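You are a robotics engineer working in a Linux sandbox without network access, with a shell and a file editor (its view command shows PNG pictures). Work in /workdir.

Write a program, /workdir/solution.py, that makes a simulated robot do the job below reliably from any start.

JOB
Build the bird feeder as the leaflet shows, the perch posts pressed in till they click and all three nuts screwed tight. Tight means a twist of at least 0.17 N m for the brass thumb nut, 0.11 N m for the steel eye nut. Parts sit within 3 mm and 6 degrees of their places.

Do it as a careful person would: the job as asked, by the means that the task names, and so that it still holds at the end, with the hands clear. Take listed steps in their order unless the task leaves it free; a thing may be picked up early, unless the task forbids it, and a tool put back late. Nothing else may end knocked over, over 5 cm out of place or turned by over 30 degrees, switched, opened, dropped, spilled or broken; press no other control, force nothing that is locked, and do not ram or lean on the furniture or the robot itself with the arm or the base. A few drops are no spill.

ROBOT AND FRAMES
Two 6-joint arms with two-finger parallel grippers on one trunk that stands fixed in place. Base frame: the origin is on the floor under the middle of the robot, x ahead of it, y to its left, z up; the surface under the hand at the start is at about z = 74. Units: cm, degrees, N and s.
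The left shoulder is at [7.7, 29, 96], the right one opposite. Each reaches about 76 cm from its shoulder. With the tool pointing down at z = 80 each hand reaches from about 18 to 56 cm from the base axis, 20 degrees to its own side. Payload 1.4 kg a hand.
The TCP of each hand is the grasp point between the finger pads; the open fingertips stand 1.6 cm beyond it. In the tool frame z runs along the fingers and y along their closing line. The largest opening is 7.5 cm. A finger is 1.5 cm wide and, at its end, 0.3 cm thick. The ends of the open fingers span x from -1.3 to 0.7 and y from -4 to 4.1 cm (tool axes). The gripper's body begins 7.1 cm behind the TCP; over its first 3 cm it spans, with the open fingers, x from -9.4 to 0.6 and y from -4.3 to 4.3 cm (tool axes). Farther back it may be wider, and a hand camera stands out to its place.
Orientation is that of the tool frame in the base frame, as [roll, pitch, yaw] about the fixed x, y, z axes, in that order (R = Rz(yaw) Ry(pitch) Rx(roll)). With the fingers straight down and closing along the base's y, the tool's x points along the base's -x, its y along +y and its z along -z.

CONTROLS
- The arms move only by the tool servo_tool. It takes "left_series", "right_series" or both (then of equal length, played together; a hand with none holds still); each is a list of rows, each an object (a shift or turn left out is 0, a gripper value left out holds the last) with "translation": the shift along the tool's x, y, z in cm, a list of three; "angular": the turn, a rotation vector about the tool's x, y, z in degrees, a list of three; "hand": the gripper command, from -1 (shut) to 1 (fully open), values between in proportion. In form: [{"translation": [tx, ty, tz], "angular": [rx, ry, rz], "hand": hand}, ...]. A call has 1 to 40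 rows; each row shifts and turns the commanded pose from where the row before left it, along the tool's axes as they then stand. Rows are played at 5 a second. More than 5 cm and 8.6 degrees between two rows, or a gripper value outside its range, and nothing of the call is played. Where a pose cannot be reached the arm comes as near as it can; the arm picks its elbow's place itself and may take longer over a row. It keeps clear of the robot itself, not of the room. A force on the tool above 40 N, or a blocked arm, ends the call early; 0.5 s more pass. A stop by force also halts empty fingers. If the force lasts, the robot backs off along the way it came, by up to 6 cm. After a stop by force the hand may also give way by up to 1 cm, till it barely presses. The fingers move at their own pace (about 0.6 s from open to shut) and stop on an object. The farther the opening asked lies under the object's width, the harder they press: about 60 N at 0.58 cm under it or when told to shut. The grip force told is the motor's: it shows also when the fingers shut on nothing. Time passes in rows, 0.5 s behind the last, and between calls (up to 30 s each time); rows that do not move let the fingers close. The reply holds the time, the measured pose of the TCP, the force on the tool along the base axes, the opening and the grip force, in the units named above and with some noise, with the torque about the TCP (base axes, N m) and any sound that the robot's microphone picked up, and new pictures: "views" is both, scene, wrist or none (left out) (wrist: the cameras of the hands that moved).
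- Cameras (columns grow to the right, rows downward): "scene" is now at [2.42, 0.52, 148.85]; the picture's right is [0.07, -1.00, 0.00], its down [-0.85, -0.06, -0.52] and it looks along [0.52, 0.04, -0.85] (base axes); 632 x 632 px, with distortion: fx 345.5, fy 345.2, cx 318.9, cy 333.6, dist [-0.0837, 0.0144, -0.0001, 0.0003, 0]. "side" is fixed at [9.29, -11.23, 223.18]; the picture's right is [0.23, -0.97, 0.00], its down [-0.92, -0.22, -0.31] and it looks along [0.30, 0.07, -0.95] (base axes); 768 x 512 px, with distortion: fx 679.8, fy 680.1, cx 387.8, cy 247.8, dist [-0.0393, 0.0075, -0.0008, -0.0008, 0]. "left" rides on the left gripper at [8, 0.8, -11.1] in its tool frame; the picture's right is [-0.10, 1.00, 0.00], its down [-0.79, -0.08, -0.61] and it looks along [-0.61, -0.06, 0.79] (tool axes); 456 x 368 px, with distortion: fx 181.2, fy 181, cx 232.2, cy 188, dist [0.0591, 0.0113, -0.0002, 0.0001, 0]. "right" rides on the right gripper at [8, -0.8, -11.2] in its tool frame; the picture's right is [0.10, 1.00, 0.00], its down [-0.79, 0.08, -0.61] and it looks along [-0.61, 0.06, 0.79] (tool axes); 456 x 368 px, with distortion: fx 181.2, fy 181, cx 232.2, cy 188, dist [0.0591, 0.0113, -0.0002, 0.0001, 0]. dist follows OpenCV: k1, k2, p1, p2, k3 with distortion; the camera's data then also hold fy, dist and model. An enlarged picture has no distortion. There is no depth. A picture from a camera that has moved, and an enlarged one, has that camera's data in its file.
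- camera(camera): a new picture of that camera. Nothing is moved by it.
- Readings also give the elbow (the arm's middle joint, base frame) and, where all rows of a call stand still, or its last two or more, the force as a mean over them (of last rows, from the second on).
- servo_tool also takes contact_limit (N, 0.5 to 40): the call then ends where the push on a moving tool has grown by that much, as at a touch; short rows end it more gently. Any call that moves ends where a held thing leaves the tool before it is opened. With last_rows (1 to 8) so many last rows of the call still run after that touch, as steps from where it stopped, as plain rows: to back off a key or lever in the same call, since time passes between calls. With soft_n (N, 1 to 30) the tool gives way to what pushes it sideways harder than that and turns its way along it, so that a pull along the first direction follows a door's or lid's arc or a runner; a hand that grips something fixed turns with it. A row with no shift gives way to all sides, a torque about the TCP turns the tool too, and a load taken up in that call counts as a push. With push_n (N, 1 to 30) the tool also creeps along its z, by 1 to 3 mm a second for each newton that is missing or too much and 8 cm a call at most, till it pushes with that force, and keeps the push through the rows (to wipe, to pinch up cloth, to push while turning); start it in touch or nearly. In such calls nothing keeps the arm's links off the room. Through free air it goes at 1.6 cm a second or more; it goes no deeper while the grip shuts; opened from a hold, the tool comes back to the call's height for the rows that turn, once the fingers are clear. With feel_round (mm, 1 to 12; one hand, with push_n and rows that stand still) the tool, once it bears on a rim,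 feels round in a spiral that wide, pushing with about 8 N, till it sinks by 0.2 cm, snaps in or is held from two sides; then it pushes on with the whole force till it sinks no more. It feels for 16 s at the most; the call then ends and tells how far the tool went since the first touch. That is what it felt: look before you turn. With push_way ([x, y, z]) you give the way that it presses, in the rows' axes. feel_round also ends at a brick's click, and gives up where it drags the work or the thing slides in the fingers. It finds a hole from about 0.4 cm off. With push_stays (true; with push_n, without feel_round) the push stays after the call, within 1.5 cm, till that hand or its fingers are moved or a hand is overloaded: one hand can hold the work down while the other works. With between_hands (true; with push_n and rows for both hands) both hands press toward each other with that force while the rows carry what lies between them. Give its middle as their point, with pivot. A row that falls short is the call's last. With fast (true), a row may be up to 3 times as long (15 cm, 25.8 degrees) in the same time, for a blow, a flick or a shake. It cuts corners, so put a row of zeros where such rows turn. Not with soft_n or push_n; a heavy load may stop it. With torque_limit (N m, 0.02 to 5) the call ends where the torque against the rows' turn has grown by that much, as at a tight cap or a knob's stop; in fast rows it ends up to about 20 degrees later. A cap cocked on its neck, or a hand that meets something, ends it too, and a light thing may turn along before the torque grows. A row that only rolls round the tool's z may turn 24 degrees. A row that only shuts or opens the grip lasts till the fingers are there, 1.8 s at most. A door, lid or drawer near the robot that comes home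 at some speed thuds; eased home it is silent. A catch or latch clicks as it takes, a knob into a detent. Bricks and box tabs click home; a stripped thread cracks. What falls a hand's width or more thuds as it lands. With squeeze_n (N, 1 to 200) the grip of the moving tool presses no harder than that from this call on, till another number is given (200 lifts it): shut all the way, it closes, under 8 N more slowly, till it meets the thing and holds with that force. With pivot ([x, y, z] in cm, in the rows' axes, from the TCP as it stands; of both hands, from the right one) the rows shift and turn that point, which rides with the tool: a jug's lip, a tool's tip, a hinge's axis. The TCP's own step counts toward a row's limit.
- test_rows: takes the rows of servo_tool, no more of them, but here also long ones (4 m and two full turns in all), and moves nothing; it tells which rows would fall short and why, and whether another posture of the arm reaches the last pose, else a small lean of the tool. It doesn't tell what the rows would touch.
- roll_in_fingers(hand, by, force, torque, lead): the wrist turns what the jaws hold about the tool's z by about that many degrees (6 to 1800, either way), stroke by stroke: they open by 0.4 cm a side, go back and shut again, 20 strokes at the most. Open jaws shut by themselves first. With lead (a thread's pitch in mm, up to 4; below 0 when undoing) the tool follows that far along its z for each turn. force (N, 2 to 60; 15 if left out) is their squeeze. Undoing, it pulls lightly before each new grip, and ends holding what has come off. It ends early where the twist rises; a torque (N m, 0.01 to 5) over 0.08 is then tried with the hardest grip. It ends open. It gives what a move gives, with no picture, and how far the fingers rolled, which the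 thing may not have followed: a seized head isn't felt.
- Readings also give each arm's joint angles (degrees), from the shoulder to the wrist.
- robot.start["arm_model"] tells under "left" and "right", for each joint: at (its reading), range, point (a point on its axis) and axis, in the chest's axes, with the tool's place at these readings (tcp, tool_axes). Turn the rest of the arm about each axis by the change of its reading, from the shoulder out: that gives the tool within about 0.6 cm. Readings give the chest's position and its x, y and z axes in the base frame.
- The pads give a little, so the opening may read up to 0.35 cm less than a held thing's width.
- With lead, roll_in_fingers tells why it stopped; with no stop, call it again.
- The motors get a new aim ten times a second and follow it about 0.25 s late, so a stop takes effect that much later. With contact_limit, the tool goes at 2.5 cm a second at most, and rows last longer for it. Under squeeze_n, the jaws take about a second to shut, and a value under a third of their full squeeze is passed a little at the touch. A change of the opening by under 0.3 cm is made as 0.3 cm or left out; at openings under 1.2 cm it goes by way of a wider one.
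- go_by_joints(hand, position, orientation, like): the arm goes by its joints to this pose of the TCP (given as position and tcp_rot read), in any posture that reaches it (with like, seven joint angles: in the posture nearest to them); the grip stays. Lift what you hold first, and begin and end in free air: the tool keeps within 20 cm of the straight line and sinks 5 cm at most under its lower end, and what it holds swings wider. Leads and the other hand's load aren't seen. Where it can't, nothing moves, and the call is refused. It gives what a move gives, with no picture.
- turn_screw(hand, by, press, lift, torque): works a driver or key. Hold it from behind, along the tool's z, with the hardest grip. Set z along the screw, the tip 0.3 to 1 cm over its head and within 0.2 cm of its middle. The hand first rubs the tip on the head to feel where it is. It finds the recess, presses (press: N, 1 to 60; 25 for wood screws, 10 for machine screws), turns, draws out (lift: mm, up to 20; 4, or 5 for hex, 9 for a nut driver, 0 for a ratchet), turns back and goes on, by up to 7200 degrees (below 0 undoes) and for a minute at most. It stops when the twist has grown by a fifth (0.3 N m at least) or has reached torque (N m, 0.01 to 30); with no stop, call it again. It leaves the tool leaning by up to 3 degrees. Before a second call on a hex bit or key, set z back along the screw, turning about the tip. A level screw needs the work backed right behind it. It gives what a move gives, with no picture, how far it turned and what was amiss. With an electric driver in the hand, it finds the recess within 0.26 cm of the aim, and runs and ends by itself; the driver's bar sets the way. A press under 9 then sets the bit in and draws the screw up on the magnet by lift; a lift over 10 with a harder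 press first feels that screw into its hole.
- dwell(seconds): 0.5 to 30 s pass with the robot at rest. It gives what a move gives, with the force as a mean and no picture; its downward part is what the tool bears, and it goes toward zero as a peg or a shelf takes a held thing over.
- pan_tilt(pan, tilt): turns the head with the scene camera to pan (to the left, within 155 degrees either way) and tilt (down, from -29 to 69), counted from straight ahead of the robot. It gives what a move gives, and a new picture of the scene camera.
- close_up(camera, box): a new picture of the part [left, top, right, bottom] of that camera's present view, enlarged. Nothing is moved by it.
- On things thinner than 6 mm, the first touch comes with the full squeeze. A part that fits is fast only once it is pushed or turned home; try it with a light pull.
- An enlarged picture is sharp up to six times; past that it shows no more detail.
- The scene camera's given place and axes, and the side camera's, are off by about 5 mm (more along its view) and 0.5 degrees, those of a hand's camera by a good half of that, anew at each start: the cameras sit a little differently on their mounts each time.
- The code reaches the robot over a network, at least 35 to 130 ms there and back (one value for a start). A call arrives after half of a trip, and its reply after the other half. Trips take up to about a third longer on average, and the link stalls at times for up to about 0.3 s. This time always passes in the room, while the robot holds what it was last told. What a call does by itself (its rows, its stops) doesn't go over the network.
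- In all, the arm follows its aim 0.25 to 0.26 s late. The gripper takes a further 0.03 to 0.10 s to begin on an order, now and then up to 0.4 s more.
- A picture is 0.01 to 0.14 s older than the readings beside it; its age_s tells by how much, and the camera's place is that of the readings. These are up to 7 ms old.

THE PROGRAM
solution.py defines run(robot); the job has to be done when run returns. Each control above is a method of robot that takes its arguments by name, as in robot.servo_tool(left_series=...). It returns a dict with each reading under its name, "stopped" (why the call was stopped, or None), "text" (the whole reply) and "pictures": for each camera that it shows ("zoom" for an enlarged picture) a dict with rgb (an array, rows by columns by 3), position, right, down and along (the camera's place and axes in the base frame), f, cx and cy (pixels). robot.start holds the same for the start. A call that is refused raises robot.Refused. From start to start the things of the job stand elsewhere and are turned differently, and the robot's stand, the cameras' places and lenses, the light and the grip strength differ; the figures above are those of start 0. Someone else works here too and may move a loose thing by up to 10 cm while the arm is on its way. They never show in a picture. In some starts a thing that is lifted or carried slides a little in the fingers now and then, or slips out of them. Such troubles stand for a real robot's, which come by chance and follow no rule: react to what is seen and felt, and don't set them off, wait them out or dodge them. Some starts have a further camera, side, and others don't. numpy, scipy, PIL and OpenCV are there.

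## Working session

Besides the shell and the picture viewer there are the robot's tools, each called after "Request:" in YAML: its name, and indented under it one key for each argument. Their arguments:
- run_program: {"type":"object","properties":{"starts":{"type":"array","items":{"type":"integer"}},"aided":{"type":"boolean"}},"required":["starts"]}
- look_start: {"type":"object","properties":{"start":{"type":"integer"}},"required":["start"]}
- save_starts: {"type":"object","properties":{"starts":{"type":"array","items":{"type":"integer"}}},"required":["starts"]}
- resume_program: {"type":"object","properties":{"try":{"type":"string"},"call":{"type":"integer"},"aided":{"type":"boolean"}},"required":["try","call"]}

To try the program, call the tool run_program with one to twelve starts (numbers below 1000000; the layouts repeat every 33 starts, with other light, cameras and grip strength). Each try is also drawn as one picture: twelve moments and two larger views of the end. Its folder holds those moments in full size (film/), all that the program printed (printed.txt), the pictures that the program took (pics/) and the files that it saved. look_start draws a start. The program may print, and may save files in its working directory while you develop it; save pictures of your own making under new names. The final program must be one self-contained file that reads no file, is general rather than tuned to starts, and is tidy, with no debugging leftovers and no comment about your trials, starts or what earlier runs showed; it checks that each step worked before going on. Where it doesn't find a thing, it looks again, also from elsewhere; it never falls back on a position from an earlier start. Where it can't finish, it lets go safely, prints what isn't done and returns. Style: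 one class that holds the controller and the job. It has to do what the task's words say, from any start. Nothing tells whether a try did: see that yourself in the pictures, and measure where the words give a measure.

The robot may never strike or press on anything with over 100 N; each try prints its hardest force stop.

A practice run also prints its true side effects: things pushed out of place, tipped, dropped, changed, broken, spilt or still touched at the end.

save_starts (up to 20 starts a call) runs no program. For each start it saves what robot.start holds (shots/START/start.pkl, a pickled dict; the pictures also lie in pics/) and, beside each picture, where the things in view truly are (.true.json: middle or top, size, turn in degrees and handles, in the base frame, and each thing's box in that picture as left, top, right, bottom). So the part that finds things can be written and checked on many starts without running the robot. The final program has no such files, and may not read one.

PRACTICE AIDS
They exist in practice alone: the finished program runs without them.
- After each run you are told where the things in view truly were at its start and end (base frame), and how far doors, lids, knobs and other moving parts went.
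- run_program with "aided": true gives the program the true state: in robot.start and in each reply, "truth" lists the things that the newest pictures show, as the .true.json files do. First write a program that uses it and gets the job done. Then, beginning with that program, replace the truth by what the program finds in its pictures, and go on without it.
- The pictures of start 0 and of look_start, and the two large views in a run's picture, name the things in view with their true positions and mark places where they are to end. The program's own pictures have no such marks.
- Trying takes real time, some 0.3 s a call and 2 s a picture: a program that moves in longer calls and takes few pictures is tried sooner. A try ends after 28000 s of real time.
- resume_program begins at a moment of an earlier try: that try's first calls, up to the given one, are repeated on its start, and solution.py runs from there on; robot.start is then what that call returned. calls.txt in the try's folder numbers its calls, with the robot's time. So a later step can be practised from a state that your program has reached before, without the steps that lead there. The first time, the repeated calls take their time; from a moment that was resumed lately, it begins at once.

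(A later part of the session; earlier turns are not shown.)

```bash
cd /workdir; for s in 8 6 10 11; do echo "=== $s"; grep -E "SETBACK|MOVE|SNAP|Stopped|Not done|drag|built|Left|Trace|Error|stroke" runs/029_start$s/out.txt | cut -c1-220; done
```

```text
=== 8
SNAP 43 ('learn_hands', ()) t=37 wall 72 cpu 12 {'servo_tool': 15, 'pan_tilt': 2, 'close_up': 41}
#43 37s MOVE wedge left fit cost 2.3 w3.9 tilt 5 slant 0 to [42.61  3.38 75.17] grasp at [-3.6  0.   2.6]
#46 44s SETBACK wedge has been moved [('install', 2574), ('carry_out', 2069), ('pick', 2000), ('close_on', 1975), ('make_sure', 1961)]
SNAP 46 setback t=44 wall 79 cpu 13 {'servo_tool': 19, 'pan_tilt': 2, 'close_up': 42}
#57 52s MOVE wedge right fit cost 2.5 w3.9 tilt 11 slant 0 to [42.7   3.36 75.18] grasp at [1.97 0.   2.62]
SNAP 84 ('install', ('wedge',)) t=88 wall 140 cpu 21 {'servo_tool': 51, 'pan_tilt': 2, 'close_up': 63}
#84 88s MOVE pan 1 right fit cost 1.9 w4.0 tilt 10 slant 0 to [37.79  3.48 75.07] grasp at [-3.82  0.    2.66]
SNAP 111 ('install', ('pan',)) t=114 wall 175 cpu 24 {'servo_tool': 72, 'pan_tilt': 2, 'close_up': 76}
#111 114s MOVE pan 2 right fit cost 1.9 w4.0 tilt 10 slant 0 to [47.58  3.16 75.  ] grasp at [-3.82  0.    2.66]
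SNAP 139 ('install', ('pan',)) t=144 wall 215 cpu 26 {'servo_tool': 95, 'pan_tilt': 2, 'close_up': 89}
SNAP 140 ('centre_floor', ()) t=144 wall 216 cpu 26 {'servo_tool': 95, 'pan_tilt': 2, 'close_up': 90}
#140 144s MOVE post 1 right table cost 3.0 w1.6 tilt 0 slant 0 to [27.31  5.1  74.8 ] grasp at [0.   1.05 1.65]
#160 167s MOVE post 1 left fit cost 2.2 w1.6 tilt 40 slant 0 to [34.93 13.53 75.09] grasp at [0.   0.83 2.78]
SNAP 191 ('install', ('post',)) t=206 wall 288 cpu 32 {'servo_tool': 143, 'pan_tilt': 2, 'close_up': 109}
SNAP 205 ('fasten', ('post 1',)) t=219 wall 303 cpu 33 {'servo_tool': 154, 'pan_tilt': 2, 'close_up': 112}
#205 219s MOVE post 3 left fit cost 2.7 w1.6 tilt 40 slant 0 to [34.31 -6.41 75.12] grasp at [0.   0.83 2.78]
SNAP 234 ('install', ('post',)) t=246 wall 343 cpu 36 {'servo_tool': 178, 'pan_tilt': 2, 'close_up': 125}
SNAP 250 ('fasten', ('post 3',)) t=262 wall 364 cpu 36 {'servo_tool': 195, 'pan_tilt': 2, 'close_up': 129}
#250 262s MOVE post 2 left table cost 10.1 w4.0 tilt 45 slant 0 to [45.69 39.1  74.8 ] grasp at [0.71 1.06 2.03]
#271 286s MOVE post 2 left fit cost 5.7 w1.6 tilt 50 slant 0 to [51.31 13.05 74.96] grasp at [0.   1.09 2.43]
SNAP 300 ('install', ('post',)) t=317 wall 438 cpu 43 {'servo_tool': 243, 'pan_tilt': 2, 'close_up': 148}
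SNAP 315 ('fasten', ('post 2',)) t=332 wall 457 cpu 44 {'servo_tool': 258, 'pan_tilt': 2, 'close_up': 151}
#315 332s MOVE post 4 right table cost 9.7 w1.6 tilt 0 slant 15 to [27.69 -9.9  74.8 ] grasp at [0.   1.05 1.65]
#336 366s MOVE post 4 right fit cost 5.6 w1.6 tilt 50 slant 0 to [50.77 -6.95 75.02] grasp at [0.   1.09 2.43]
SNAP 365 ('install', ('post',)) t=396 wall 545 cpu 53 {'servo_tool': 317, 'pan_tilt': 2, 'close_up': 170}
SNAP 383 ('fasten', ('post 4',)) t=413 wall 565 cpu 54 {'servo_tool': 333, 'pan_tilt': 2, 'close_up': 173}
#383 413s MOVE rail 2 left fit cost 1.5 w1.8 tilt 0 slant 0 to [34.73  3.57 77.86] grasp at [-0.1   0.    1.85]
SNAP 420 ('install', ('rail',)) t=452 wall 632 cpu 58 {'servo_tool': 373, 'pan_tilt': 2, 'close_up': 196}
#420 452s MOVE rail 1 left fit cost 1.9 w1.8 tilt 10 slant 0 to [51.13  3.01 77.76] grasp at [-2.82  0.    1.81]
SNAP 458 ('install', ('rail',)) t=488 wall 707 cpu 63 {'servo_tool': 418, 'pan_tilt': 2, 'close_up': 220}
#458 488s MOVE cup 1 right fit cost 0.9 w4.8 tilt 5 slant 0 to [42.53 -8.53 75.07] grasp at [-0.04 -0.14  2.84]
SNAP 488 ('install', ('cup',)) t=529 wall 761 cpu 68 {'servo_tool': 454, 'pan_tilt': 2, 'close_up': 234}
#488 529s MOVE cup 2 right table cost 1.3 w4.8 tilt 30 slant 0 to [27.  0. 74.] grasp at [-0.16 -0.09  2.47]
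#512 559s MOVE cup 2 left fit cost 0.2 w4.8 tilt 0 slant 0 to [43.33 15.07 75.01] grasp at [0.   0.1  2.55]
SNAP 541 ('install', ('cup',)) t=594 wall 846 cpu 75 {'servo_tool': 510, 'pan_tilt': 2, 'close_up': 255}
SNAP 541 ('fetch_from_behind', ()) t=594 wall 847 cpu 76 {'servo_tool': 510, 'pan_tilt': 2, 'close_up': 255}
#541 594s MOVE end 2 right fit cost 1.7 w1.8 tilt 25 slant 0 to [42.7  -4.1  75.05] grasp at [ 0.    2.78 10.14]
SNAP 589 ('install', ('end',)) t=644 wall 936 cpu 82 {'servo_tool': 567, 'pan_tilt': 2, 'close_up': 281}
#589 644s MOVE end 1 right fit cost 4.9 w1.8 tilt 50 slant 0 to [43.17 10.68 75.02] grasp at [-0.   -2.82 10.05]
SNAP 644 ('install', ('end',)) t=697 wall 1026 cpu 87 {'servo_tool': 625, 'pan_tilt': 2, 'close_up': 308}
#644 697s MOVE pane 1 right fit cost 0.5 w0.3 tilt 15 slant 0 to [39.57  3.42 78.05] grasp at [ 0.15 -0.    6.97]
SNAP 689 ('install', ('pane',)) t=731 wall 1114 cpu 93 {'servo_tool': 671, 'pan_tilt': 2, 'close_up': 345}
#689 731s MOVE pane 2 right fit cost 2.0 w0.3 tilt 30 slant 0 to [46.34  3.2  78.01] grasp at [ 0.19 -0.    6.92]
SNAP 740 ('install', ('pane',)) t=774 wall 1227 cpu 98 {'servo_tool': 740, 'pan_tilt': 2, 'close_up': 383}
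#740 774s MOVE roof left fit cost 1.8 w2.4 tilt 15 slant 0 to [42.98  3.31 83.83] grasp at [-0.42  0.    6.33]
SNAP 781 ('install', ('roof',)) t=815 wall 1291 cpu 103 {'servo_tool': 778, 'pan_tilt': 2, 'close_up': 405}
#781 815s MOVE bar left fit cost 2.6 w2.0 tilt 15 slant 0 to [43.02  3.31 89.33] grasp at [-0.02  0.    1.92]
SNAP 819 ('install', ('bar',)) t=850 wall 1350 cpu 106 {'servo_tool': 814, 'pan_tilt': 2, 'close_up': 424}
#819 850s MOVE thumb 2 right fit cost 2.9 w2.5 tilt 15 slant 0 to [42.77 -4.08 90.14] grasp at [0.   0.42 2.13]
SNAP 856 ('install', ('thumb',)) t=895 wall 1434 cpu 110 {'servo_tool': 878, 'pan_tilt': 2, 'close_up': 442}
#856 895s stroke right -10 87.5
SNAP 942 ('fasten', ('thumb 2',)) t=993 wall 1675 cpu 116 {'servo_tool': 1083, 'pan_tilt': 2, 'close_up': 472}
#942 993s MOVE thumb 1 right table cost 2.6 w2.5 tilt 0 slant 0 to [27.  0. 74.] grasp at [-0.07  0.07  1.75]
#962 1018s MOVE thumb 1 left fit cost 2.0 w2.5 tilt 0 slant 0 to [43.19 10.61 90.11] grasp at [ 0.09 -0.05  2.2 ]
SNAP 1015 ('install', ('thumb',)) t=1092 wall 1955 cpu 123 {'servo_tool': 1307, 'pan_tilt': 2, 'close_up': 519, 'go_by_joints': 1}
#1015 1092s stroke left 0 117.5
SNAP 1084 ('fasten', ('thumb 1',)) t=1179 wall 2228 cpu 128 {'servo_tool': 1552, 'pan_tilt': 2, 'close_up': 543, 'go_by_joints': 1}
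#1084 1179s stroke right -10 85.0
SNAP 1100 ('fasten', ('thumb 2',)) t=1201 wall 2259 cpu 129 {'servo_tool': 1575, 'pan_tilt': 2, 'close_up': 548, 'go_by_joints': 2}
#1100 1201s MOVE eye left table cost 11.0 w3.2 tilt 50 slant 45 to [29. 21. 74.] grasp at [0.   1.12 3.3 ]
#1114 1227s SETBACK eye sits badly in the fingers [('install', 2574), ('carry_out', 2069), ('pick', 2004)]
SNAP 1114 setback t=1227 wall 2288 cpu 133 {'servo_tool': 1595, 'pan_tilt': 2, 'close_up': 553, 'go_by_joints': 4}
#1125 1236s SETBACK eye sits badly in the fingers [('install', 2562)]
SNAP 1125 setback t=1236 wall 2309 cpu 135 {'servo_tool': 1605, 'pan_tilt': 2, 'close_up': 561, 'go_by_joints': 4}
#1145 1253s SETBACK eye is not where it was [('recover', 2603), ('set_aside', 2449), ('put_down', 2066), ('make_sure', 1958)]
SNAP 1145 setback t=1253 wall 2340 cpu 138 {'servo_tool': 1620, 'pan_tilt': 2, 'close_up': 574, 'go_by_joints': 4}
#1157 1258s MOVE eye right table cost 11.5 w2.0 tilt 4 slant 0 to [26.28 -1.98 75.19] grasp at [0.   0.75 0.3 ]
#1179 1290s MOVE eye left table cost 11.2 w3.2 tilt 50 slant 30 to [35. 25. 74.] grasp at [0.   1.12 3.3 ]
#1196 1316s SETBACK eye sits badly in the fingers [('install', 2574), ('carry_out', 2069), ('pick', 2004)]
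SNAP 1196 setback t=1316 wall 2434 cpu 147 {'servo_tool': 1681, 'pan_tilt': 2, 'close_up': 599, 'go_by_joints': 4}
#1218 1339s SETBACK eye is not where it was [('recover', 2603), ('set_aside', 2449), ('put_down', 2066), ('make_sure', 1958)]
SNAP 1218 setback t=1339 wall 2512 cpu 151 {'servo_tool': 1733, 'pan_tilt': 2, 'close_up': 622, 'go_by_joints': 4}
Traceback (most recent call last):
Traceback (most recent call last):
AssertionError: enough
=== 6
SNAP 43 ('learn_hands', ()) t=39 wall 74 cpu 13 {'servo_tool': 14, 'pan_tilt': 2, 'close_up': 43}
#65 68s drag floor [0. 4. 0.] ('floor', 'left', np.float64(2.2172912270342042))
#76 79s dragged [53.15  6.52 74.06] 91.1158220235885 [3.2, -3.1, 1.1]
#78 80s dragged [53.08  7.28 74.06] 91.17381965029246 [2.4, -2.9, 2.7]
#82 84s MOVE wedge left fit cost 3.9 w3.9 tilt 11 slant 0 to [53.09  7.28 75.21] grasp at [-4.93  0.    2.66]
#86 87s SETBACK wedge has been moved [('install', 2574), ('carry_out', 2069), ('pick', 2000), ('close_on', 1975), ('make_sure', 1961)]
SNAP 86 setback t=87 wall 135 cpu 17 {'servo_tool': 55, 'pan_tilt': 2, 'close_up': 59}
#97 96s MOVE wedge left fit cost 4.2 w3.9 tilt 11 slant 0 to [53.09  7.28 75.23] grasp at [-4.93  0.    2.66]
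SNAP 141 ('install', ('wedge',)) t=158 wall 230 cpu 32 {'servo_tool': 109, 'pan_tilt': 2, 'close_up': 84}
#141 158s MOVE pan 2 right fit cost 4.1 w4.0 tilt 30 slant 0 to [48.18  7.13 75.12] grasp at [-0.41  0.    2.66]
SNAP 173 ('install', ('pan',)) t=205 wall 288 cpu 41 {'servo_tool': 144, 'pan_tilt': 2, 'close_up': 99}
#173 205s MOVE pan 1 left table cost 3.4 w4.0 tilt 0 slant 0 to [37. 20. 74.] grasp at [-0.1   0.    1.95]
#194 245s MOVE pan 1 left fit cost 3.0 w4.0 tilt 35 slant 0 to [58.1   7.39 75.01] grasp at [5.05 0.   2.73]
#311 376s SETBACK pan 1 does not go in [('install', 2574), ('carry_out', 2073), ('fit_in', 2220), ('lead_in', 2183)]
SNAP 311 setback t=376 wall 523 cpu 50 {'servo_tool': 329, 'pan_tilt': 2, 'close_up': 141}
#322 385s SETBACK pan 1 sits badly in the fingers [('install', 2562)]
SNAP 322 setback t=385 wall 545 cpu 53 {'servo_tool': 338, 'pan_tilt': 2, 'close_up': 150}
#340 404s MOVE pan 1 left fit cost 3.8 w4.0 tilt 35 slant 0 to [57.68  7.45 75.05] grasp at [5.05 0.   2.73]
#453 531s SETBACK pan 1 does not go in [('install', 2574), ('carry_out', 2073), ('fit_in', 2220), ('lead_in', 2183)]
SNAP 453 setback t=531 wall 798 cpu 64 {'servo_tool': 526, 'pan_tilt': 2, 'close_up': 204}
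#464 540s SETBACK pan 1 sits badly in the fingers [('install', 2562)]
SNAP 464 setback t=540 wall 821 cpu 67 {'servo_tool': 535, 'pan_tilt': 2, 'close_up': 214}
#484 560s MOVE pan 1 left fit cost 3.5 w4.0 tilt 35 slant 0 to [57.45  7.43 75.07] grasp at [5.05 0.   2.73]
#599 689s SETBACK pan 1 does not go in [('install', 2574), ('carry_out', 2073), ('fit_in', 2220), ('lead_in', 2183)]
SNAP 599 setback t=689 wall 1047 cpu 77 {'servo_tool': 700, 'pan_tilt': 2, 'close_up': 266}
Traceback (most recent call last):
Traceback (most recent call last):
AssertionError: enough
=== 10
SNAP 45 ('learn_hands', ()) t=37 wall 76 cpu 13 {'servo_tool': 14, 'pan_tilt': 2, 'close_up': 44}
#45 37s MOVE wedge left fit cost 2.3 w3.9 tilt 5 slant 0 to [42.08  0.87 75.16] grasp at [ 3.6 -0.   2.6]
SNAP 83 ('install', ('wedge',)) t=79 wall 133 cpu 18 {'servo_tool': 51, 'pan_tilt': 2, 'close_up': 59}
#83 79s MOVE pan 1 right fit cost 2.6 w4.0 tilt 10 slant 0 to [46.96  0.51 74.99] grasp at [-2.32  0.    2.66]
SNAP 182 ('install', ('pan',)) t=198 wall 286 cpu 29 {'servo_tool': 164, 'pan_tilt': 2, 'close_up': 89}
#182 198s MOVE pan 2 right fit cost 1.9 w4.0 tilt 10 slant 0 to [37.25  1.21 75.1 ] grasp at [-3.82  0.    2.66]
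#278 301s SETBACK pan 2 does not go in [('install', 2574), ('carry_out', 2073), ('fit_in', 2220), ('lead_in', 2183)]
SNAP 278 setback t=301 wall 436 cpu 34 {'servo_tool': 274, 'pan_tilt': 2, 'close_up': 123}
#381 416s SETBACK pan 2 does not go in [('install', 2563), ('fit_in', 2220), ('lead_in', 2183)]
SNAP 381 setback t=416 wall 622 cpu 45 {'servo_tool': 403, 'pan_tilt': 2, 'close_up': 170}
#405 444s MOVE pan 2 right fit cost 2.0 w4.0 tilt 15 slant 0 to [37.27  1.26 75.15] grasp at [-2.42  0.    2.63]
SNAP 440 ('install', ('pan',)) t=475 wall 736 cpu 54 {'servo_tool': 468, 'pan_tilt': 2, 'close_up': 209}
SNAP 441 ('centre_floor', ()) t=475 wall 737 cpu 54 {'servo_tool': 468, 'pan_tilt': 2, 'close_up': 210}
#441 475s MOVE post 3 right table cost 3.9 w4.0 tilt 15 slant 0 to [26.   -2.02 74.8 ] grasp at [0.16 1.13 2.03]
#463 499s MOVE post 3 left fit cost 1.9 w1.6 tilt 45 slant 0 to [34.54 11.4  75.16] grasp at [0.   0.88 2.7 ]
SNAP 495 ('install', ('post',)) t=538 wall 818 cpu 61 {'servo_tool': 522, 'pan_tilt': 2, 'close_up': 230}
SNAP 513 ('fasten', ('post 3',)) t=555 wall 837 cpu 62 {'servo_tool': 537, 'pan_tilt': 2, 'close_up': 234}
#513 555s MOVE post 4 right table cost 3.3 w1.6 tilt 15 slant 0 to [26.    2.02 74.8 ] grasp at [0.   1.13 1.91]
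#536 587s MOVE post 4 right fit cost 1.9 w1.6 tilt 45 slant 0 to [33.37 -8.49 75.17] grasp at [0.   0.88 2.7 ]
SNAP 564 ('install', ('post',)) t=613 wall 917 cpu 68 {'servo_tool': 587, 'pan_tilt': 2, 'close_up': 256}
SNAP 582 ('fasten', ('post 4',)) t=642 wall 946 cpu 70 {'servo_tool': 612, 'pan_tilt': 2, 'close_up': 259}
#582 642s MOVE post 2 right table cost 3.0 w1.6 tilt 0 slant 0 to [26.   -2.02 74.8 ] grasp at [0.   1.05 1.65]
#604 675s MOVE post 2 left fit cost 1.9 w1.6 tilt 45 slant 0 to [50.79 10.65 74.98] grasp at [0.   0.88 2.7 ]
SNAP 647 ('install', ('post',)) t=727 wall 1056 cpu 77 {'servo_tool': 693, 'pan_tilt': 2, 'close_up': 281}
SNAP 664 ('fasten', ('post 2',)) t=744 wall 1081 cpu 78 {'servo_tool': 714, 'pan_tilt': 2, 'close_up': 284}
#664 744s MOVE post 1 right fit cost 8.0 w1.6 tilt 50 slant 15 to [49.7  -9.36 75.01] grasp at [0.   1.09 2.43]
#672 761s SETBACK stopped in row 7 (right hand): the force on the tool passed its limit at 53 N (the readings are from after the stop); the commanded pose is now the measured one [('install', 2574), ('carry_out', 2069), 
SNAP 672 setback t=761 wall 1104 cpu 80 {'servo_tool': 733, 'pan_tilt': 2, 'close_up': 286}
#687 770s MOVE post 1 right fit cost 8.4 w1.6 tilt 50 slant 15 to [49.68 -9.33 75.03] grasp at [0.   1.09 2.43]
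#694 787s SETBACK stopped in row 6 (right hand): the force on the tool passed its limit at 47 N (the readings are from after the stop); the commanded pose is now the measured one [('install', 2574), ('carry_out', 2069), 
SNAP 694 setback t=787 wall 1154 cpu 87 {'servo_tool': 754, 'pan_tilt': 2, 'close_up': 308, 'go_by_joints': 0}
#709 796s MOVE post 1 right fit cost 8.5 w1.6 tilt 50 slant 15 to [49.66 -9.31 75.04] grasp at [0.   1.09 2.43]
#716 814s SETBACK stopped in row 7 (right hand): the force on the tool passed its limit at 52 N (the readings are from after the stop); the commanded pose is now the measured one [('install', 2574), ('carry_out', 2069), 
SNAP 716 setback t=814 wall 1196 cpu 94 {'servo_tool': 770, 'pan_tilt': 2, 'close_up': 326, 'go_by_joints': 1}
#731 822s MOVE post 1 right fit cost 8.0 w1.6 tilt 50 slant 15 to [49.67 -9.31 75.05] grasp at [0.   1.09 2.43]
#738 840s SETBACK stopped in row 6 (right hand): the force on the tool passed its limit at 48 N (the readings are from after the stop); the commanded pose is now the measured one [('install', 2574), ('carry_out', 2069), 
SNAP 738 setback t=840 wall 1235 cpu 101 {'servo_tool': 784, 'pan_tilt': 2, 'close_up': 344, 'go_by_joints': 2}
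#753 849s MOVE post 1 right table cost 7.6 w1.6 tilt 10 slant 0 to [ 25.31 -12.1   74.8 ] grasp at [0.   1.11 1.84]
#774 880s MOVE post 1 right fit cost 7.0 w1.6 tilt 50 slant 0 to [49.67 -9.3  75.05] grasp at [0.   1.09 2.43]
SNAP 803 ('install', ('post',)) t=907 wall 1335 cpu 112 {'servo_tool': 839, 'pan_tilt': 2, 'close_up': 377, 'go_by_joints': 2}
SNAP 819 ('fasten', ('post 1',)) t=923 wall 1355 cpu 112 {'servo_tool': 856, 'pan_tilt': 2, 'close_up': 380, 'go_by_joints': 2}
#819 923s SETBACK rail 1 is out of reach [('install', 2572), ('make_way', 2501)]
SNAP 819 setback t=923 wall 1357 cpu 114 {'servo_tool': 856, 'pan_tilt': 2, 'close_up': 380, 'go_by_joints': 2}
#833 934s SETBACK rail 1 is out of reach [('install', 2572), ('make_way', 2501)]
SNAP 833 setback t=934 wall 1386 cpu 121 {'servo_tool': 865, 'pan_tilt': 2, 'close_up': 394, 'go_by_joints': 2}
#845 934s SETBACK rail 1 is out of reach [('install', 2572), ('make_way', 2501)]
SNAP 845 setback t=934 wall 1408 cpu 127 {'servo_tool': 865, 'pan_tilt': 2, 'close_up': 411, 'go_by_joints': 2}
#857 934s SETBACK rail 1 is out of reach [('install', 2572), ('make_way', 2501)]
SNAP 857 setback t=934 wall 1431 cpu 133 {'servo_tool': 865, 'pan_tilt': 2, 'close_up': 427, 'go_by_joints': 2}
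#869 934s SETBACK rail 1 is out of reach [('install', 2572), ('make_way', 2501)]
SNAP 869 setback t=934 wall 1454 cpu 139 {'servo_tool': 865, 'pan_tilt': 2, 'close_up': 444, 'go_by_joints': 2}
Traceback (most recent call last):
Traceback (most recent call last):
AssertionError: enough
=== 11
SNAP 43 ('learn_hands', ()) t=37 wall 73 cpu 12 {'servo_tool': 14, 'pan_tilt': 2, 'close_up': 42}
#43 37s MOVE wedge right fit cost 2.4 w3.9 tilt 5 slant 0 to [43.45 -0.94 75.18] grasp at [-3.6  0.   2.6]
SNAP 72 ('install', ('wedge',)) t=71 wall 120 cpu 16 {'servo_tool': 42, 'pan_tilt': 2, 'close_up': 56}
#72 71s MOVE pan 2 right fit cost 1.8 w4.0 tilt 10 slant 0 to [48.29 -1.29 75.  ] grasp at [-2.32  0.    2.66]
SNAP 107 ('install', ('pan',)) t=108 wall 171 cpu 19 {'servo_tool': 76, 'pan_tilt': 2, 'close_up': 71}
#107 108s MOVE pan 1 right fit cost 1.9 w4.0 tilt 10 slant 0 to [38.51 -0.6  75.11] grasp at [-3.82  0.    2.66]
SNAP 141 ('install', ('pan',)) t=140 wall 216 cpu 22 {'servo_tool': 103, 'pan_tilt': 2, 'close_up': 86}
#142 140s drag floor [-3.  1.  0.] ('floor', 'right', np.float64(3.936679958951172))
#159 170s dragged [41.82 -0.28 74.1 ] 86.62725985027728 [4.6, 1.3, 7.2]
#161 171s dragged [40.49  0.13 74.1 ] 86.87140952458846 [4.8, 1.1, 4.8]
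SNAP 165 ('centre_floor', ()) t=175 wall 260 cpu 24 {'servo_tool': 138, 'pan_tilt': 2, 'close_up': 93}
#165 175s MOVE post 3 right table cost 3.0 w1.6 tilt 0 slant 0 to [ 40.3  -40.45  74.8 ] grasp at [0.   1.05 2.  ]
#169 182s SETBACK post 3 is not where it was [('install', 2574), ('carry_out', 2069), ('pick', 2000), ('close_on', 1975), ('make_sure', 1958)]
SNAP 169 setback t=182 wall 270 cpu 27 {'servo_tool': 143, 'pan_tilt': 2, 'close_up': 96}
#181 188s MOVE post 3 right table cost 3.2 w1.6 tilt 5 slant 0 to [ 40.3  -40.45  74.8 ] grasp at [0.   1.05 1.74]
#202 218s MOVE post 3 right fit cost 2.3 w1.6 tilt 40 slant 0 to [31.82 -9.53 75.2 ] grasp at [0.   0.83 2.78]
SNAP 231 ('install', ('post',)) t=248 wall 363 cpu 36 {'servo_tool': 195, 'pan_tilt': 2, 'close_up': 127}
SNAP 249 ('fasten', ('post 3',)) t=278 wall 391 cpu 37 {'servo_tool': 219, 'pan_tilt': 2, 'close_up': 130}
#249 278s MOVE post 2 right table cost 3.0 w1.6 tilt 5 slant 0 to [ 26.69 -18.9   74.8 ] grasp at [0.   1.05 1.76]
#273 312s MOVE post 2 left fit cost 1.9 w1.6 tilt 45 slant 0 to [32.88 10.43 75.17] grasp at [0.   0.88 2.7 ]
SNAP 302 ('install', ('post',)) t=348 wall 480 cpu 45 {'servo_tool': 281, 'pan_tilt': 2, 'close_up': 150}
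SNAP 318 ('fasten', ('post 2',)) t=366 wall 500 cpu 46 {'servo_tool': 297, 'pan_tilt': 2, 'close_up': 153}
#318 366s MOVE post 1 right table cost 3.0 w1.6 tilt 0 slant 0 to [ 26.69 -19.9   74.8 ] grasp at [0.   1.05 1.85]
#341 398s MOVE post 1 left fit cost 2.1 w1.6 tilt 40 slant 0 to [49.17  9.51 74.99] grasp at [0.   0.83 2.78]
SNAP 370 ('install', ('post',)) t=436 wall 588 cpu 53 {'servo_tool': 356, 'pan_tilt': 2, 'close_up': 173}
SNAP 385 ('fasten', ('post 1',)) t=450 wall 607 cpu 54 {'servo_tool': 372, 'pan_tilt': 2, 'close_up': 177}
#385 450s MOVE post 4 right table cost 13.0 w1.6 tilt 50 slant 21 to [ 25.31 -31.9   74.8 ] grasp at [0.   0.83 1.07]
#408 486s MOVE post 4 right fit cost 5.6 w1.6 tilt 50 slant 0 to [ 48.13 -10.45  75.02] grasp at [0.   1.09 2.43]
SNAP 438 ('install', ('post',)) t=516 wall 716 cpu 63 {'servo_tool': 448, 'pan_tilt': 2, 'close_up': 199}
SNAP 456 ('fasten', ('post 4',)) t=534 wall 737 cpu 64 {'servo_tool': 466, 'pan_tilt': 2, 'close_up': 201}
#456 534s MOVE rail 1 left fit cost 1.5 w1.8 tilt 0 slant 0 to [32.3   0.39 77.92] grasp at [-0.1   0.    1.85]
SNAP 491 ('install', ('rail',)) t=574 wall 795 cpu 68 {'servo_tool': 500, 'pan_tilt': 2, 'close_up': 221}
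#491 574s MOVE rail 2 left fit cost 1.9 w1.8 tilt 10 slant 0 to [48.7  -0.45 77.77] grasp at [-2.82  0.    1.81]
SNAP 529 ('install', ('rail',)) t=604 wall 850 cpu 73 {'servo_tool': 527, 'pan_tilt': 2, 'close_up': 244}
#529 604s MOVE cup 1 right fit cost 0.2 w4.8 tilt 0 slant 0 to [ 39.87 -11.82  75.09] grasp at [0.   0.1  2.55]
SNAP 560 ('install', ('cup',)) t=641 wall 903 cpu 77 {'servo_tool': 562, 'pan_tilt': 2, 'close_up': 258}
#560 641s MOVE cup 2 right fit cost 0.6 w4.8 tilt 20 slant 0 to [41.09 11.75 75.05] grasp at [-0.04 -0.07  2.85]
SNAP 597 ('install', ('cup',)) t=684 wall 970 cpu 80 {'servo_tool': 610, 'pan_tilt': 2, 'close_up': 274}
SNAP 597 ('fetch_from_behind', ()) t=684 wall 971 cpu 81 {'servo_tool': 610, 'pan_tilt': 2, 'close_up': 274}
#597 684s MOVE end 1 right fit cost 3.5 w1.8 tilt 40 slant 0 to [40.88  7.35 75.06] grasp at [-0.   -2.81 10.09]
SNAP 654 ('install', ('end',)) t=748 wall 1087 cpu 87 {'servo_tool': 687, 'pan_tilt': 2, 'close_up': 307}
#654 748s MOVE end 2 right fit cost 1.4 w1.8 tilt 20 slant 0 to [39.94 -7.25 75.08] grasp at [ 0.    2.76 10.15]
SNAP 698 ('install', ('end',)) t=789 wall 1196 cpu 92 {'servo_tool': 761, 'pan_tilt': 2, 'close_up': 338}
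#698 789s MOVE pane 1 right fit cost 2.2 w0.3 tilt 15 slant 6 to [37.11  0.35 78.1 ] grasp at [-0.15  0.    6.97]
#745 835s SETBACK pane 1 does not sit in its place [('install', 2574), ('carry_out', 2073), ('fit_in', 2224), ('check_seat', 2244)]
SNAP 745 setback t=835 wall 1275 cpu 97 {'servo_tool': 807, 'pan_tilt': 2, 'close_up': 367}
#754 835s MOVE pane 1 left fit cost 0.5 w0.3 tilt 15 slant 0 to [37.1   0.36 78.1 ] grasp at [ 0.15 -0.    6.97]
#802 884s SETBACK pane 1 does not sit in its place [('install', 2574), ('carry_out', 2073), ('fit_in', 2224), ('check_seat', 2244)]
SNAP 802 setback t=884 wall 1376 cpu 104 {'servo_tool': 858, 'pan_tilt': 2, 'close_up': 409}
#811 884s MOVE pane 1 left fit cost 0.6 w0.3 tilt 15 slant 0 to [37.11  0.35 78.11] grasp at [ 0.15 -0.    6.97]
SNAP 857 ('install', ('pane',)) t=926 wall 1500 cpu 112 {'servo_tool': 925, 'pan_tilt': 2, 'close_up': 459}
#857 926s MOVE pane 2 right fit cost 1.1 w0.3 tilt 20 slant 0 to [43.87 -0.12 78.05] grasp at [-0.16  0.    6.95]
SNAP 906 ('install', ('pane',)) t=975 wall 1624 cpu 118 {'servo_tool': 1011, 'pan_tilt': 2, 'close_up': 491}
#906 975s MOVE roof left fit cost 1.8 w2.4 tilt 15 slant 0 to [40.57  0.1  83.88] grasp at [-0.42  0.    6.33]
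SNAP 949 ('install', ('roof',)) t=1017 wall 1691 cpu 123 {'servo_tool': 1051, 'pan_tilt': 2, 'close_up': 514}
#949 1017s MOVE bar left fit cost 2.6 w2.0 tilt 15 slant 0 to [40.6   0.12 89.38] grasp at [-0.02  0.    1.92]
SNAP 985 ('install', ('bar',)) t=1050 wall 1776 cpu 127 {'servo_tool': 1100, 'pan_tilt': 2, 'close_up': 546}
#985 1050s MOVE thumb 1 right fit cost 2.5 w2.5 tilt 10 slant 0 to [40.1  -7.27 90.18] grasp at [-0.27  0.16  2.16]
SNAP 1019 ('install', ('thumb',)) t=1094 wall 1915 cpu 130 {'servo_tool': 1206, 'pan_tilt': 2, 'close_up': 575}
#1019 1094s stroke right -10 105.0
SNAP 1100 ('fasten', ('thumb 1',)) t=1201 wall 2266 cpu 136 {'servo_tool': 1515, 'pan_tilt': 2, 'close_up': 612}
#1100 1201s MOVE thumb 2 right table cost 3.9 w2.5 tilt 30 slant 0 to [26.  0. 74.] grasp at [-0.25 -0.25  1.96]
#1120 1225s MOVE thumb 2 left fit cost 2.3 w2.5 tilt 0 slant 0 to [41.3   7.6  90.16] grasp at [0.07 0.07 2.2 ]
SNAP 1166 ('install', ('thumb',)) t=1283 wall 2393 cpu 143 {'servo_tool': 1608, 'pan_tilt': 2, 'close_up': 638, 'go_by_joints': 1}
#1166 1283s stroke left 0 115.0
SNAP 1234 ('fasten', ('thumb 2',)) t=1371 wall 2629 cpu 148 {'servo_tool': 1815, 'pan_tilt': 2, 'close_up': 663, 'go_by_joints': 1}
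#1234 1371s stroke right -10 102.5
SNAP 1250 ('fasten', ('thumb 1',)) t=1393 wall 2655 cpu 149 {'servo_tool': 1835, 'pan_tilt': 2, 'close_up': 667, 'go_by_joints': 2}
#1250 1393s MOVE eye right table cost 10.3 w2.0 tilt 9 slant 0 to [26.    2.11 75.19] grasp at [0.   0.79 0.42]
#1272 1418s MOVE eye right table cost 7.4 w3.2 tilt 50 slant 0 to [ 26. -17.  74.] grasp at [0.   1.12 3.3 ]
#1289 1438s SETBACK stopped in row 2 (right hand): the force on the tool passed its limit at 40 N (the readings are from after the stop); the commanded pose is now the measured one [('install', 2574), ('carry_out', 2073)
SNAP 1289 setback t=1438 wall 2716 cpu 157 {'servo_tool': 1872, 'pan_tilt': 2, 'close_up': 682, 'go_by_joints': 3}
#1301 1445s SETBACK eye sits badly in the fingers [('install', 2562)]
SNAP 1301 setback t=1445 wall 2733 cpu 159 {'servo_tool': 1878, 'pan_tilt': 2, 'close_up': 691, 'go_by_joints': 4}
#1314 1456s SETBACK stopped in row 2 (right hand): the force on the tool passed its limit at 40 N (the readings are from after the stop); the commanded pose is now the measured one [('recover', 2603), ('set_aside', 2449)
SNAP 1314 setback t=1456 wall 2755 cpu 162 {'servo_tool': 1885, 'pan_tilt': 2, 'close_up': 702, 'go_by_joints': 4}
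#1326 1462s SETBACK eye sits badly in the fingers [('install', 2562)]
SNAP 1326 setback t=1462 wall 2777 cpu 165 {'servo_tool': 1893, 'pan_tilt': 2, 'close_up': 713, 'go_by_joints': 5}
#1339 1474s SETBACK stopped in row 2 (right hand): the force on the tool passed its limit at 40 N (the readings are from after the stop); the commanded pose is now the measured one [('recover', 2603), ('set_aside', 2449)
SNAP 1339 setback t=1474 wall 2805 cpu 168 {'servo_tool': 1904, 'pan_tilt': 2, 'close_up': 727, 'go_by_joints': 5}
Traceback (most recent call last):
Traceback (most recent call last):
AssertionError: enough
```

View /workdir/runs/029_start8/film.png

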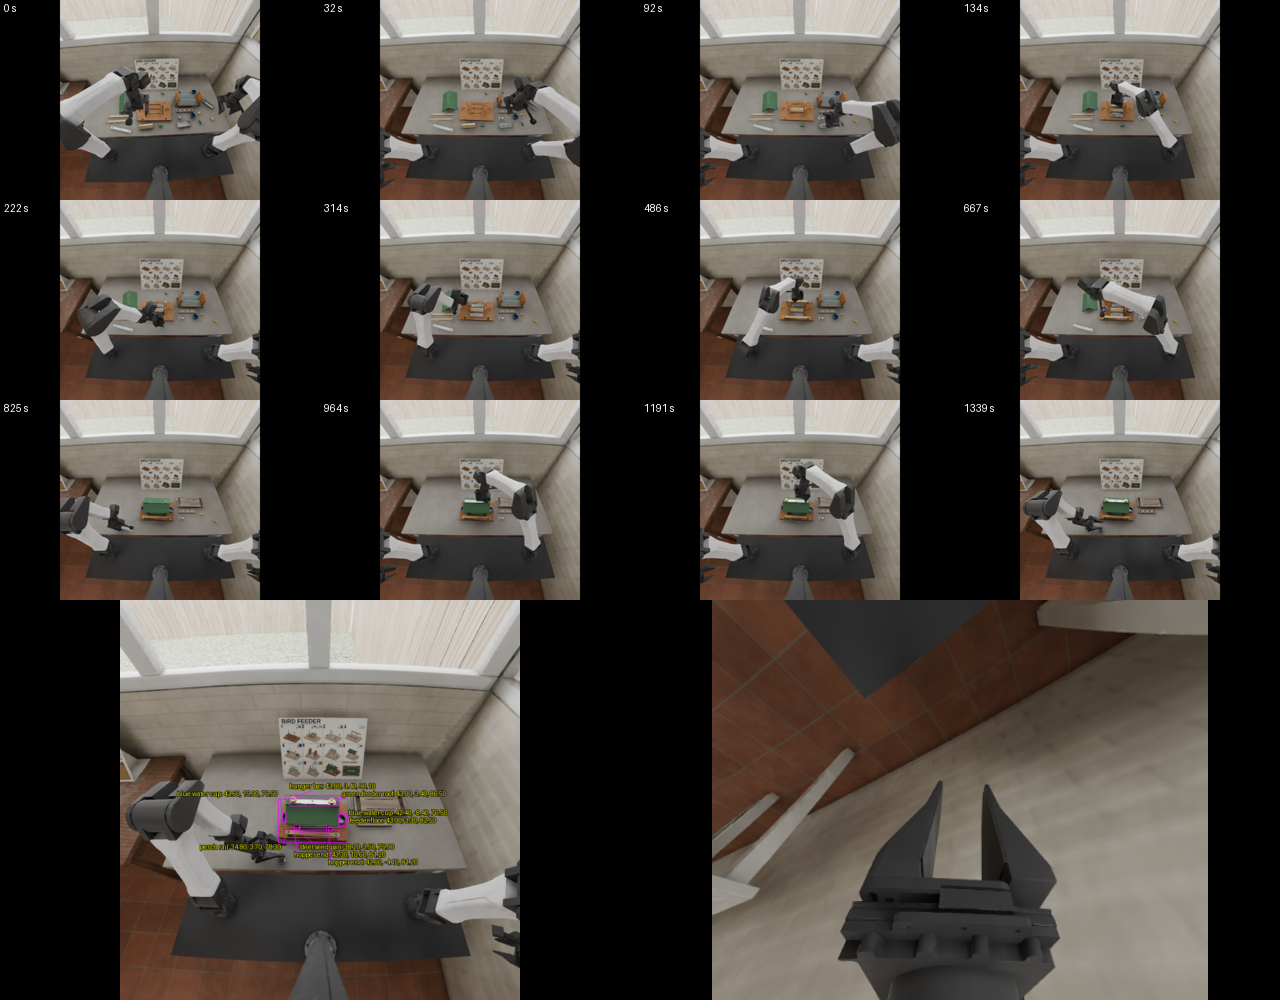

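```bash
cd /workdir; cat tools/seg.sh; W=170 tools/seg.sh 029_start10 83 135 f | head -120
```

```text
#!/bin/bash
# seg.sh RUN FROMCALL TOCALL [f] : compact log; f = with fits
awk -v a=$2 -v b=$3 -v f=$4 '{ if ($1 ~ /^#[0-9]+$/) n=substr($1,2)+0; else if ($1=="SNAP") n=$2+0; if (n<a || n>b) next;
 if ($1 ~ /^\[/) { if (f!="") { nm=$3; k=4; if ($4 !~ /^s[0-9]/) {nm=nm $4; k=5}; printf "%s%s:%s/%s/%s/%s ", $1, substr($2,1,1), nm, substr($k,2), substr($(k+3),6), substr($NF,4) } }
 else if ($1=="off") printf " %s", substr($0,7); else printf "\n%s ", $0 }' runs/$1/out.txt | sed 's/  */ /g' | cut -c1-${W:-200}
echo

#83 79s left at [True] True 
SNAP 83 ('install', ('wedge',)) t=79 wall 133 cpu 18 {'servo_tool': 51, 'pan_tilt': 2, 'close_up': 59} 
#83 79s MOVE pan 1 right fit cost 2.6 w4.0 tilt 10 slant 0 to [46.96 0.51 74.99] grasp at [-2.32 0. 2.66] [35]r:ALL/0.66/0.64/2 [36]r:floor/0.78/0.07/1 [37]r:pan1/0.68/0.
#93 102s before closing [ 0.08 -0.04 0.05 -0. -0. 0. ] [-0.6, -1.3, 0.4] 
#94 104s closed 3.92 3.96 [40]r:pan1/0.66/0.15/4 
#96 105s in hand [ 0.02 -0.02 -0.03 0.43 -0.02 0.09] [41]s:floor/0.82/0.02/0 [42]s:floor/0.84/0.02/0 [43]r:ALL/0.61/0.42/2 [44]r:floor/0.77/0.07/1 [45]r:pan1/0.65/0.03/1 
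#109 121s probed 0.49 [-1.4, 0.7, 5.7] [-0.04, -0.15, -0.01] [50]s:floor/0.84/0.02/0 [51]r:floor/0.80/0.04/3 [52]r:pan1/0.80/0.11/17 off [-0. 0.07 1.05 -0. 0.06 1.12] off
#117 130s probed 0.49 [1.7, 2.1, 6.1] [-0.03, -0.14, 0.01] [53]s:floor/0.85/0.02/0 [54]r:floor/0.83/0.11/2 [55]r:pan1/0.80/0.07/7 off [-0.11 0.11 1.03 -0.11 0.05 0.93] of
#124 136s probed 0.19 [-0.7, 0.7, 4.1] [-0.12, 0.06, 0.03] [56]s:floor/0.84/0.02/0 [57]r:floor/0.79/0.05/1 [58]r:pan1/0.72/0.43/5 off [-0.01 0.04 1. -0.01 0.14 0.99] off 
#132 146s probed 0.41 [-0.3, 0.1, 5.2] [-0.16, 0.12, 0.05] [59]s:floor/0.82/0.01/0 [60]r:floor/0.80/0.05/1 [61]r:pan1/0.76/0.06/1 off [ 0.18 -0.27 1.04 0.18 -0.18 0.96] o
```

```bash
cd /workdir; W=170 tools/seg.sh 029_start6 194 250 f | head -120
```

```text
#194 245s MOVE pan 1 left fit cost 3.0 w4.0 tilt 35 slant 0 to [58.1 7.39 75.01] grasp at [5.05 0. 2.73] [114]l:ALL/0.66/0.33/4 [115]l:floor/0.82/0.09/1 [116]l:pan1/0.81/
#203 252s before closing [ 0.08 0.02 -0.01 0. -0. 0. ] [0.0, 0.0, 0.6] 
#204 254s closed 3.92 3.96 [119]l:pan1/0.78/0.13/2 
#206 256s in hand [ 0.03 0. -0.01 -0.23 0.01 0.5 ] [120]s:floor/0.88/0.01/0 [121]s:floor/0.86/0.01/0 [122]l:ALL/0.62/0.11/1 [123]l:floor/0.87/0.07/1 [124]l:pan1/0.82/0.48
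#217 269s probed 0.17 [-1.1, 1.8, 5.3] [0.06, -0.06, 0.01] [129]s:floor/0.87/0.01/0 [130]l:floor/0.82/0.29/16 [131]l:pan1/0.90/0.03/0 off [ 0.15 -0.04 0.75 0.15 -0.01 0.8
#225 280s probed 0.2 [2.3, 0.5, 8.3] [0.88, 0.3, -0.18] [132]s:floor/0.87/0.02/0 [133]l:floor/0.75/0.14/4 [134]l:pan1/0.89/0.02/1 off [ 0.13 -0.08 0.86 0.13 -0.07 0.91] o
#234 288s probed 0.22 [-3.1, 1.3, 7.2] [0.28, -0.08, 0.11] [135]s:floor/0.87/0.01/0 [136]l:floor/0.79/0.18/5 [137]l:pan1/0.89/0.01/0 off [ 0.13 -0.07 0.63 0.13 -0.04 0.78
#242 298s probed 0.23 [-1.0, 2.0, 4.1] [0.08, 0.09, -0.02] [138]s:floor/0.86/0.01/0 [139]l:floor/0.73/0.08/2 [140]l:pan1/0.86/0.01/0 off [ 0.03 -0.03 0.92 0.03 0.04 0.98]
#250 309s probed 0.2 [-0.9, 1.2, 6.4] [0.4, 0.18, -0.1] [141]s:floor/0.87/0.03/0 [142]l:floor/0.82/0.06/1 [143]l:pan1/0.87/0.02/1 off [ 0.15 -0.09 0.92 0.15 -0.17 0.99] o
```

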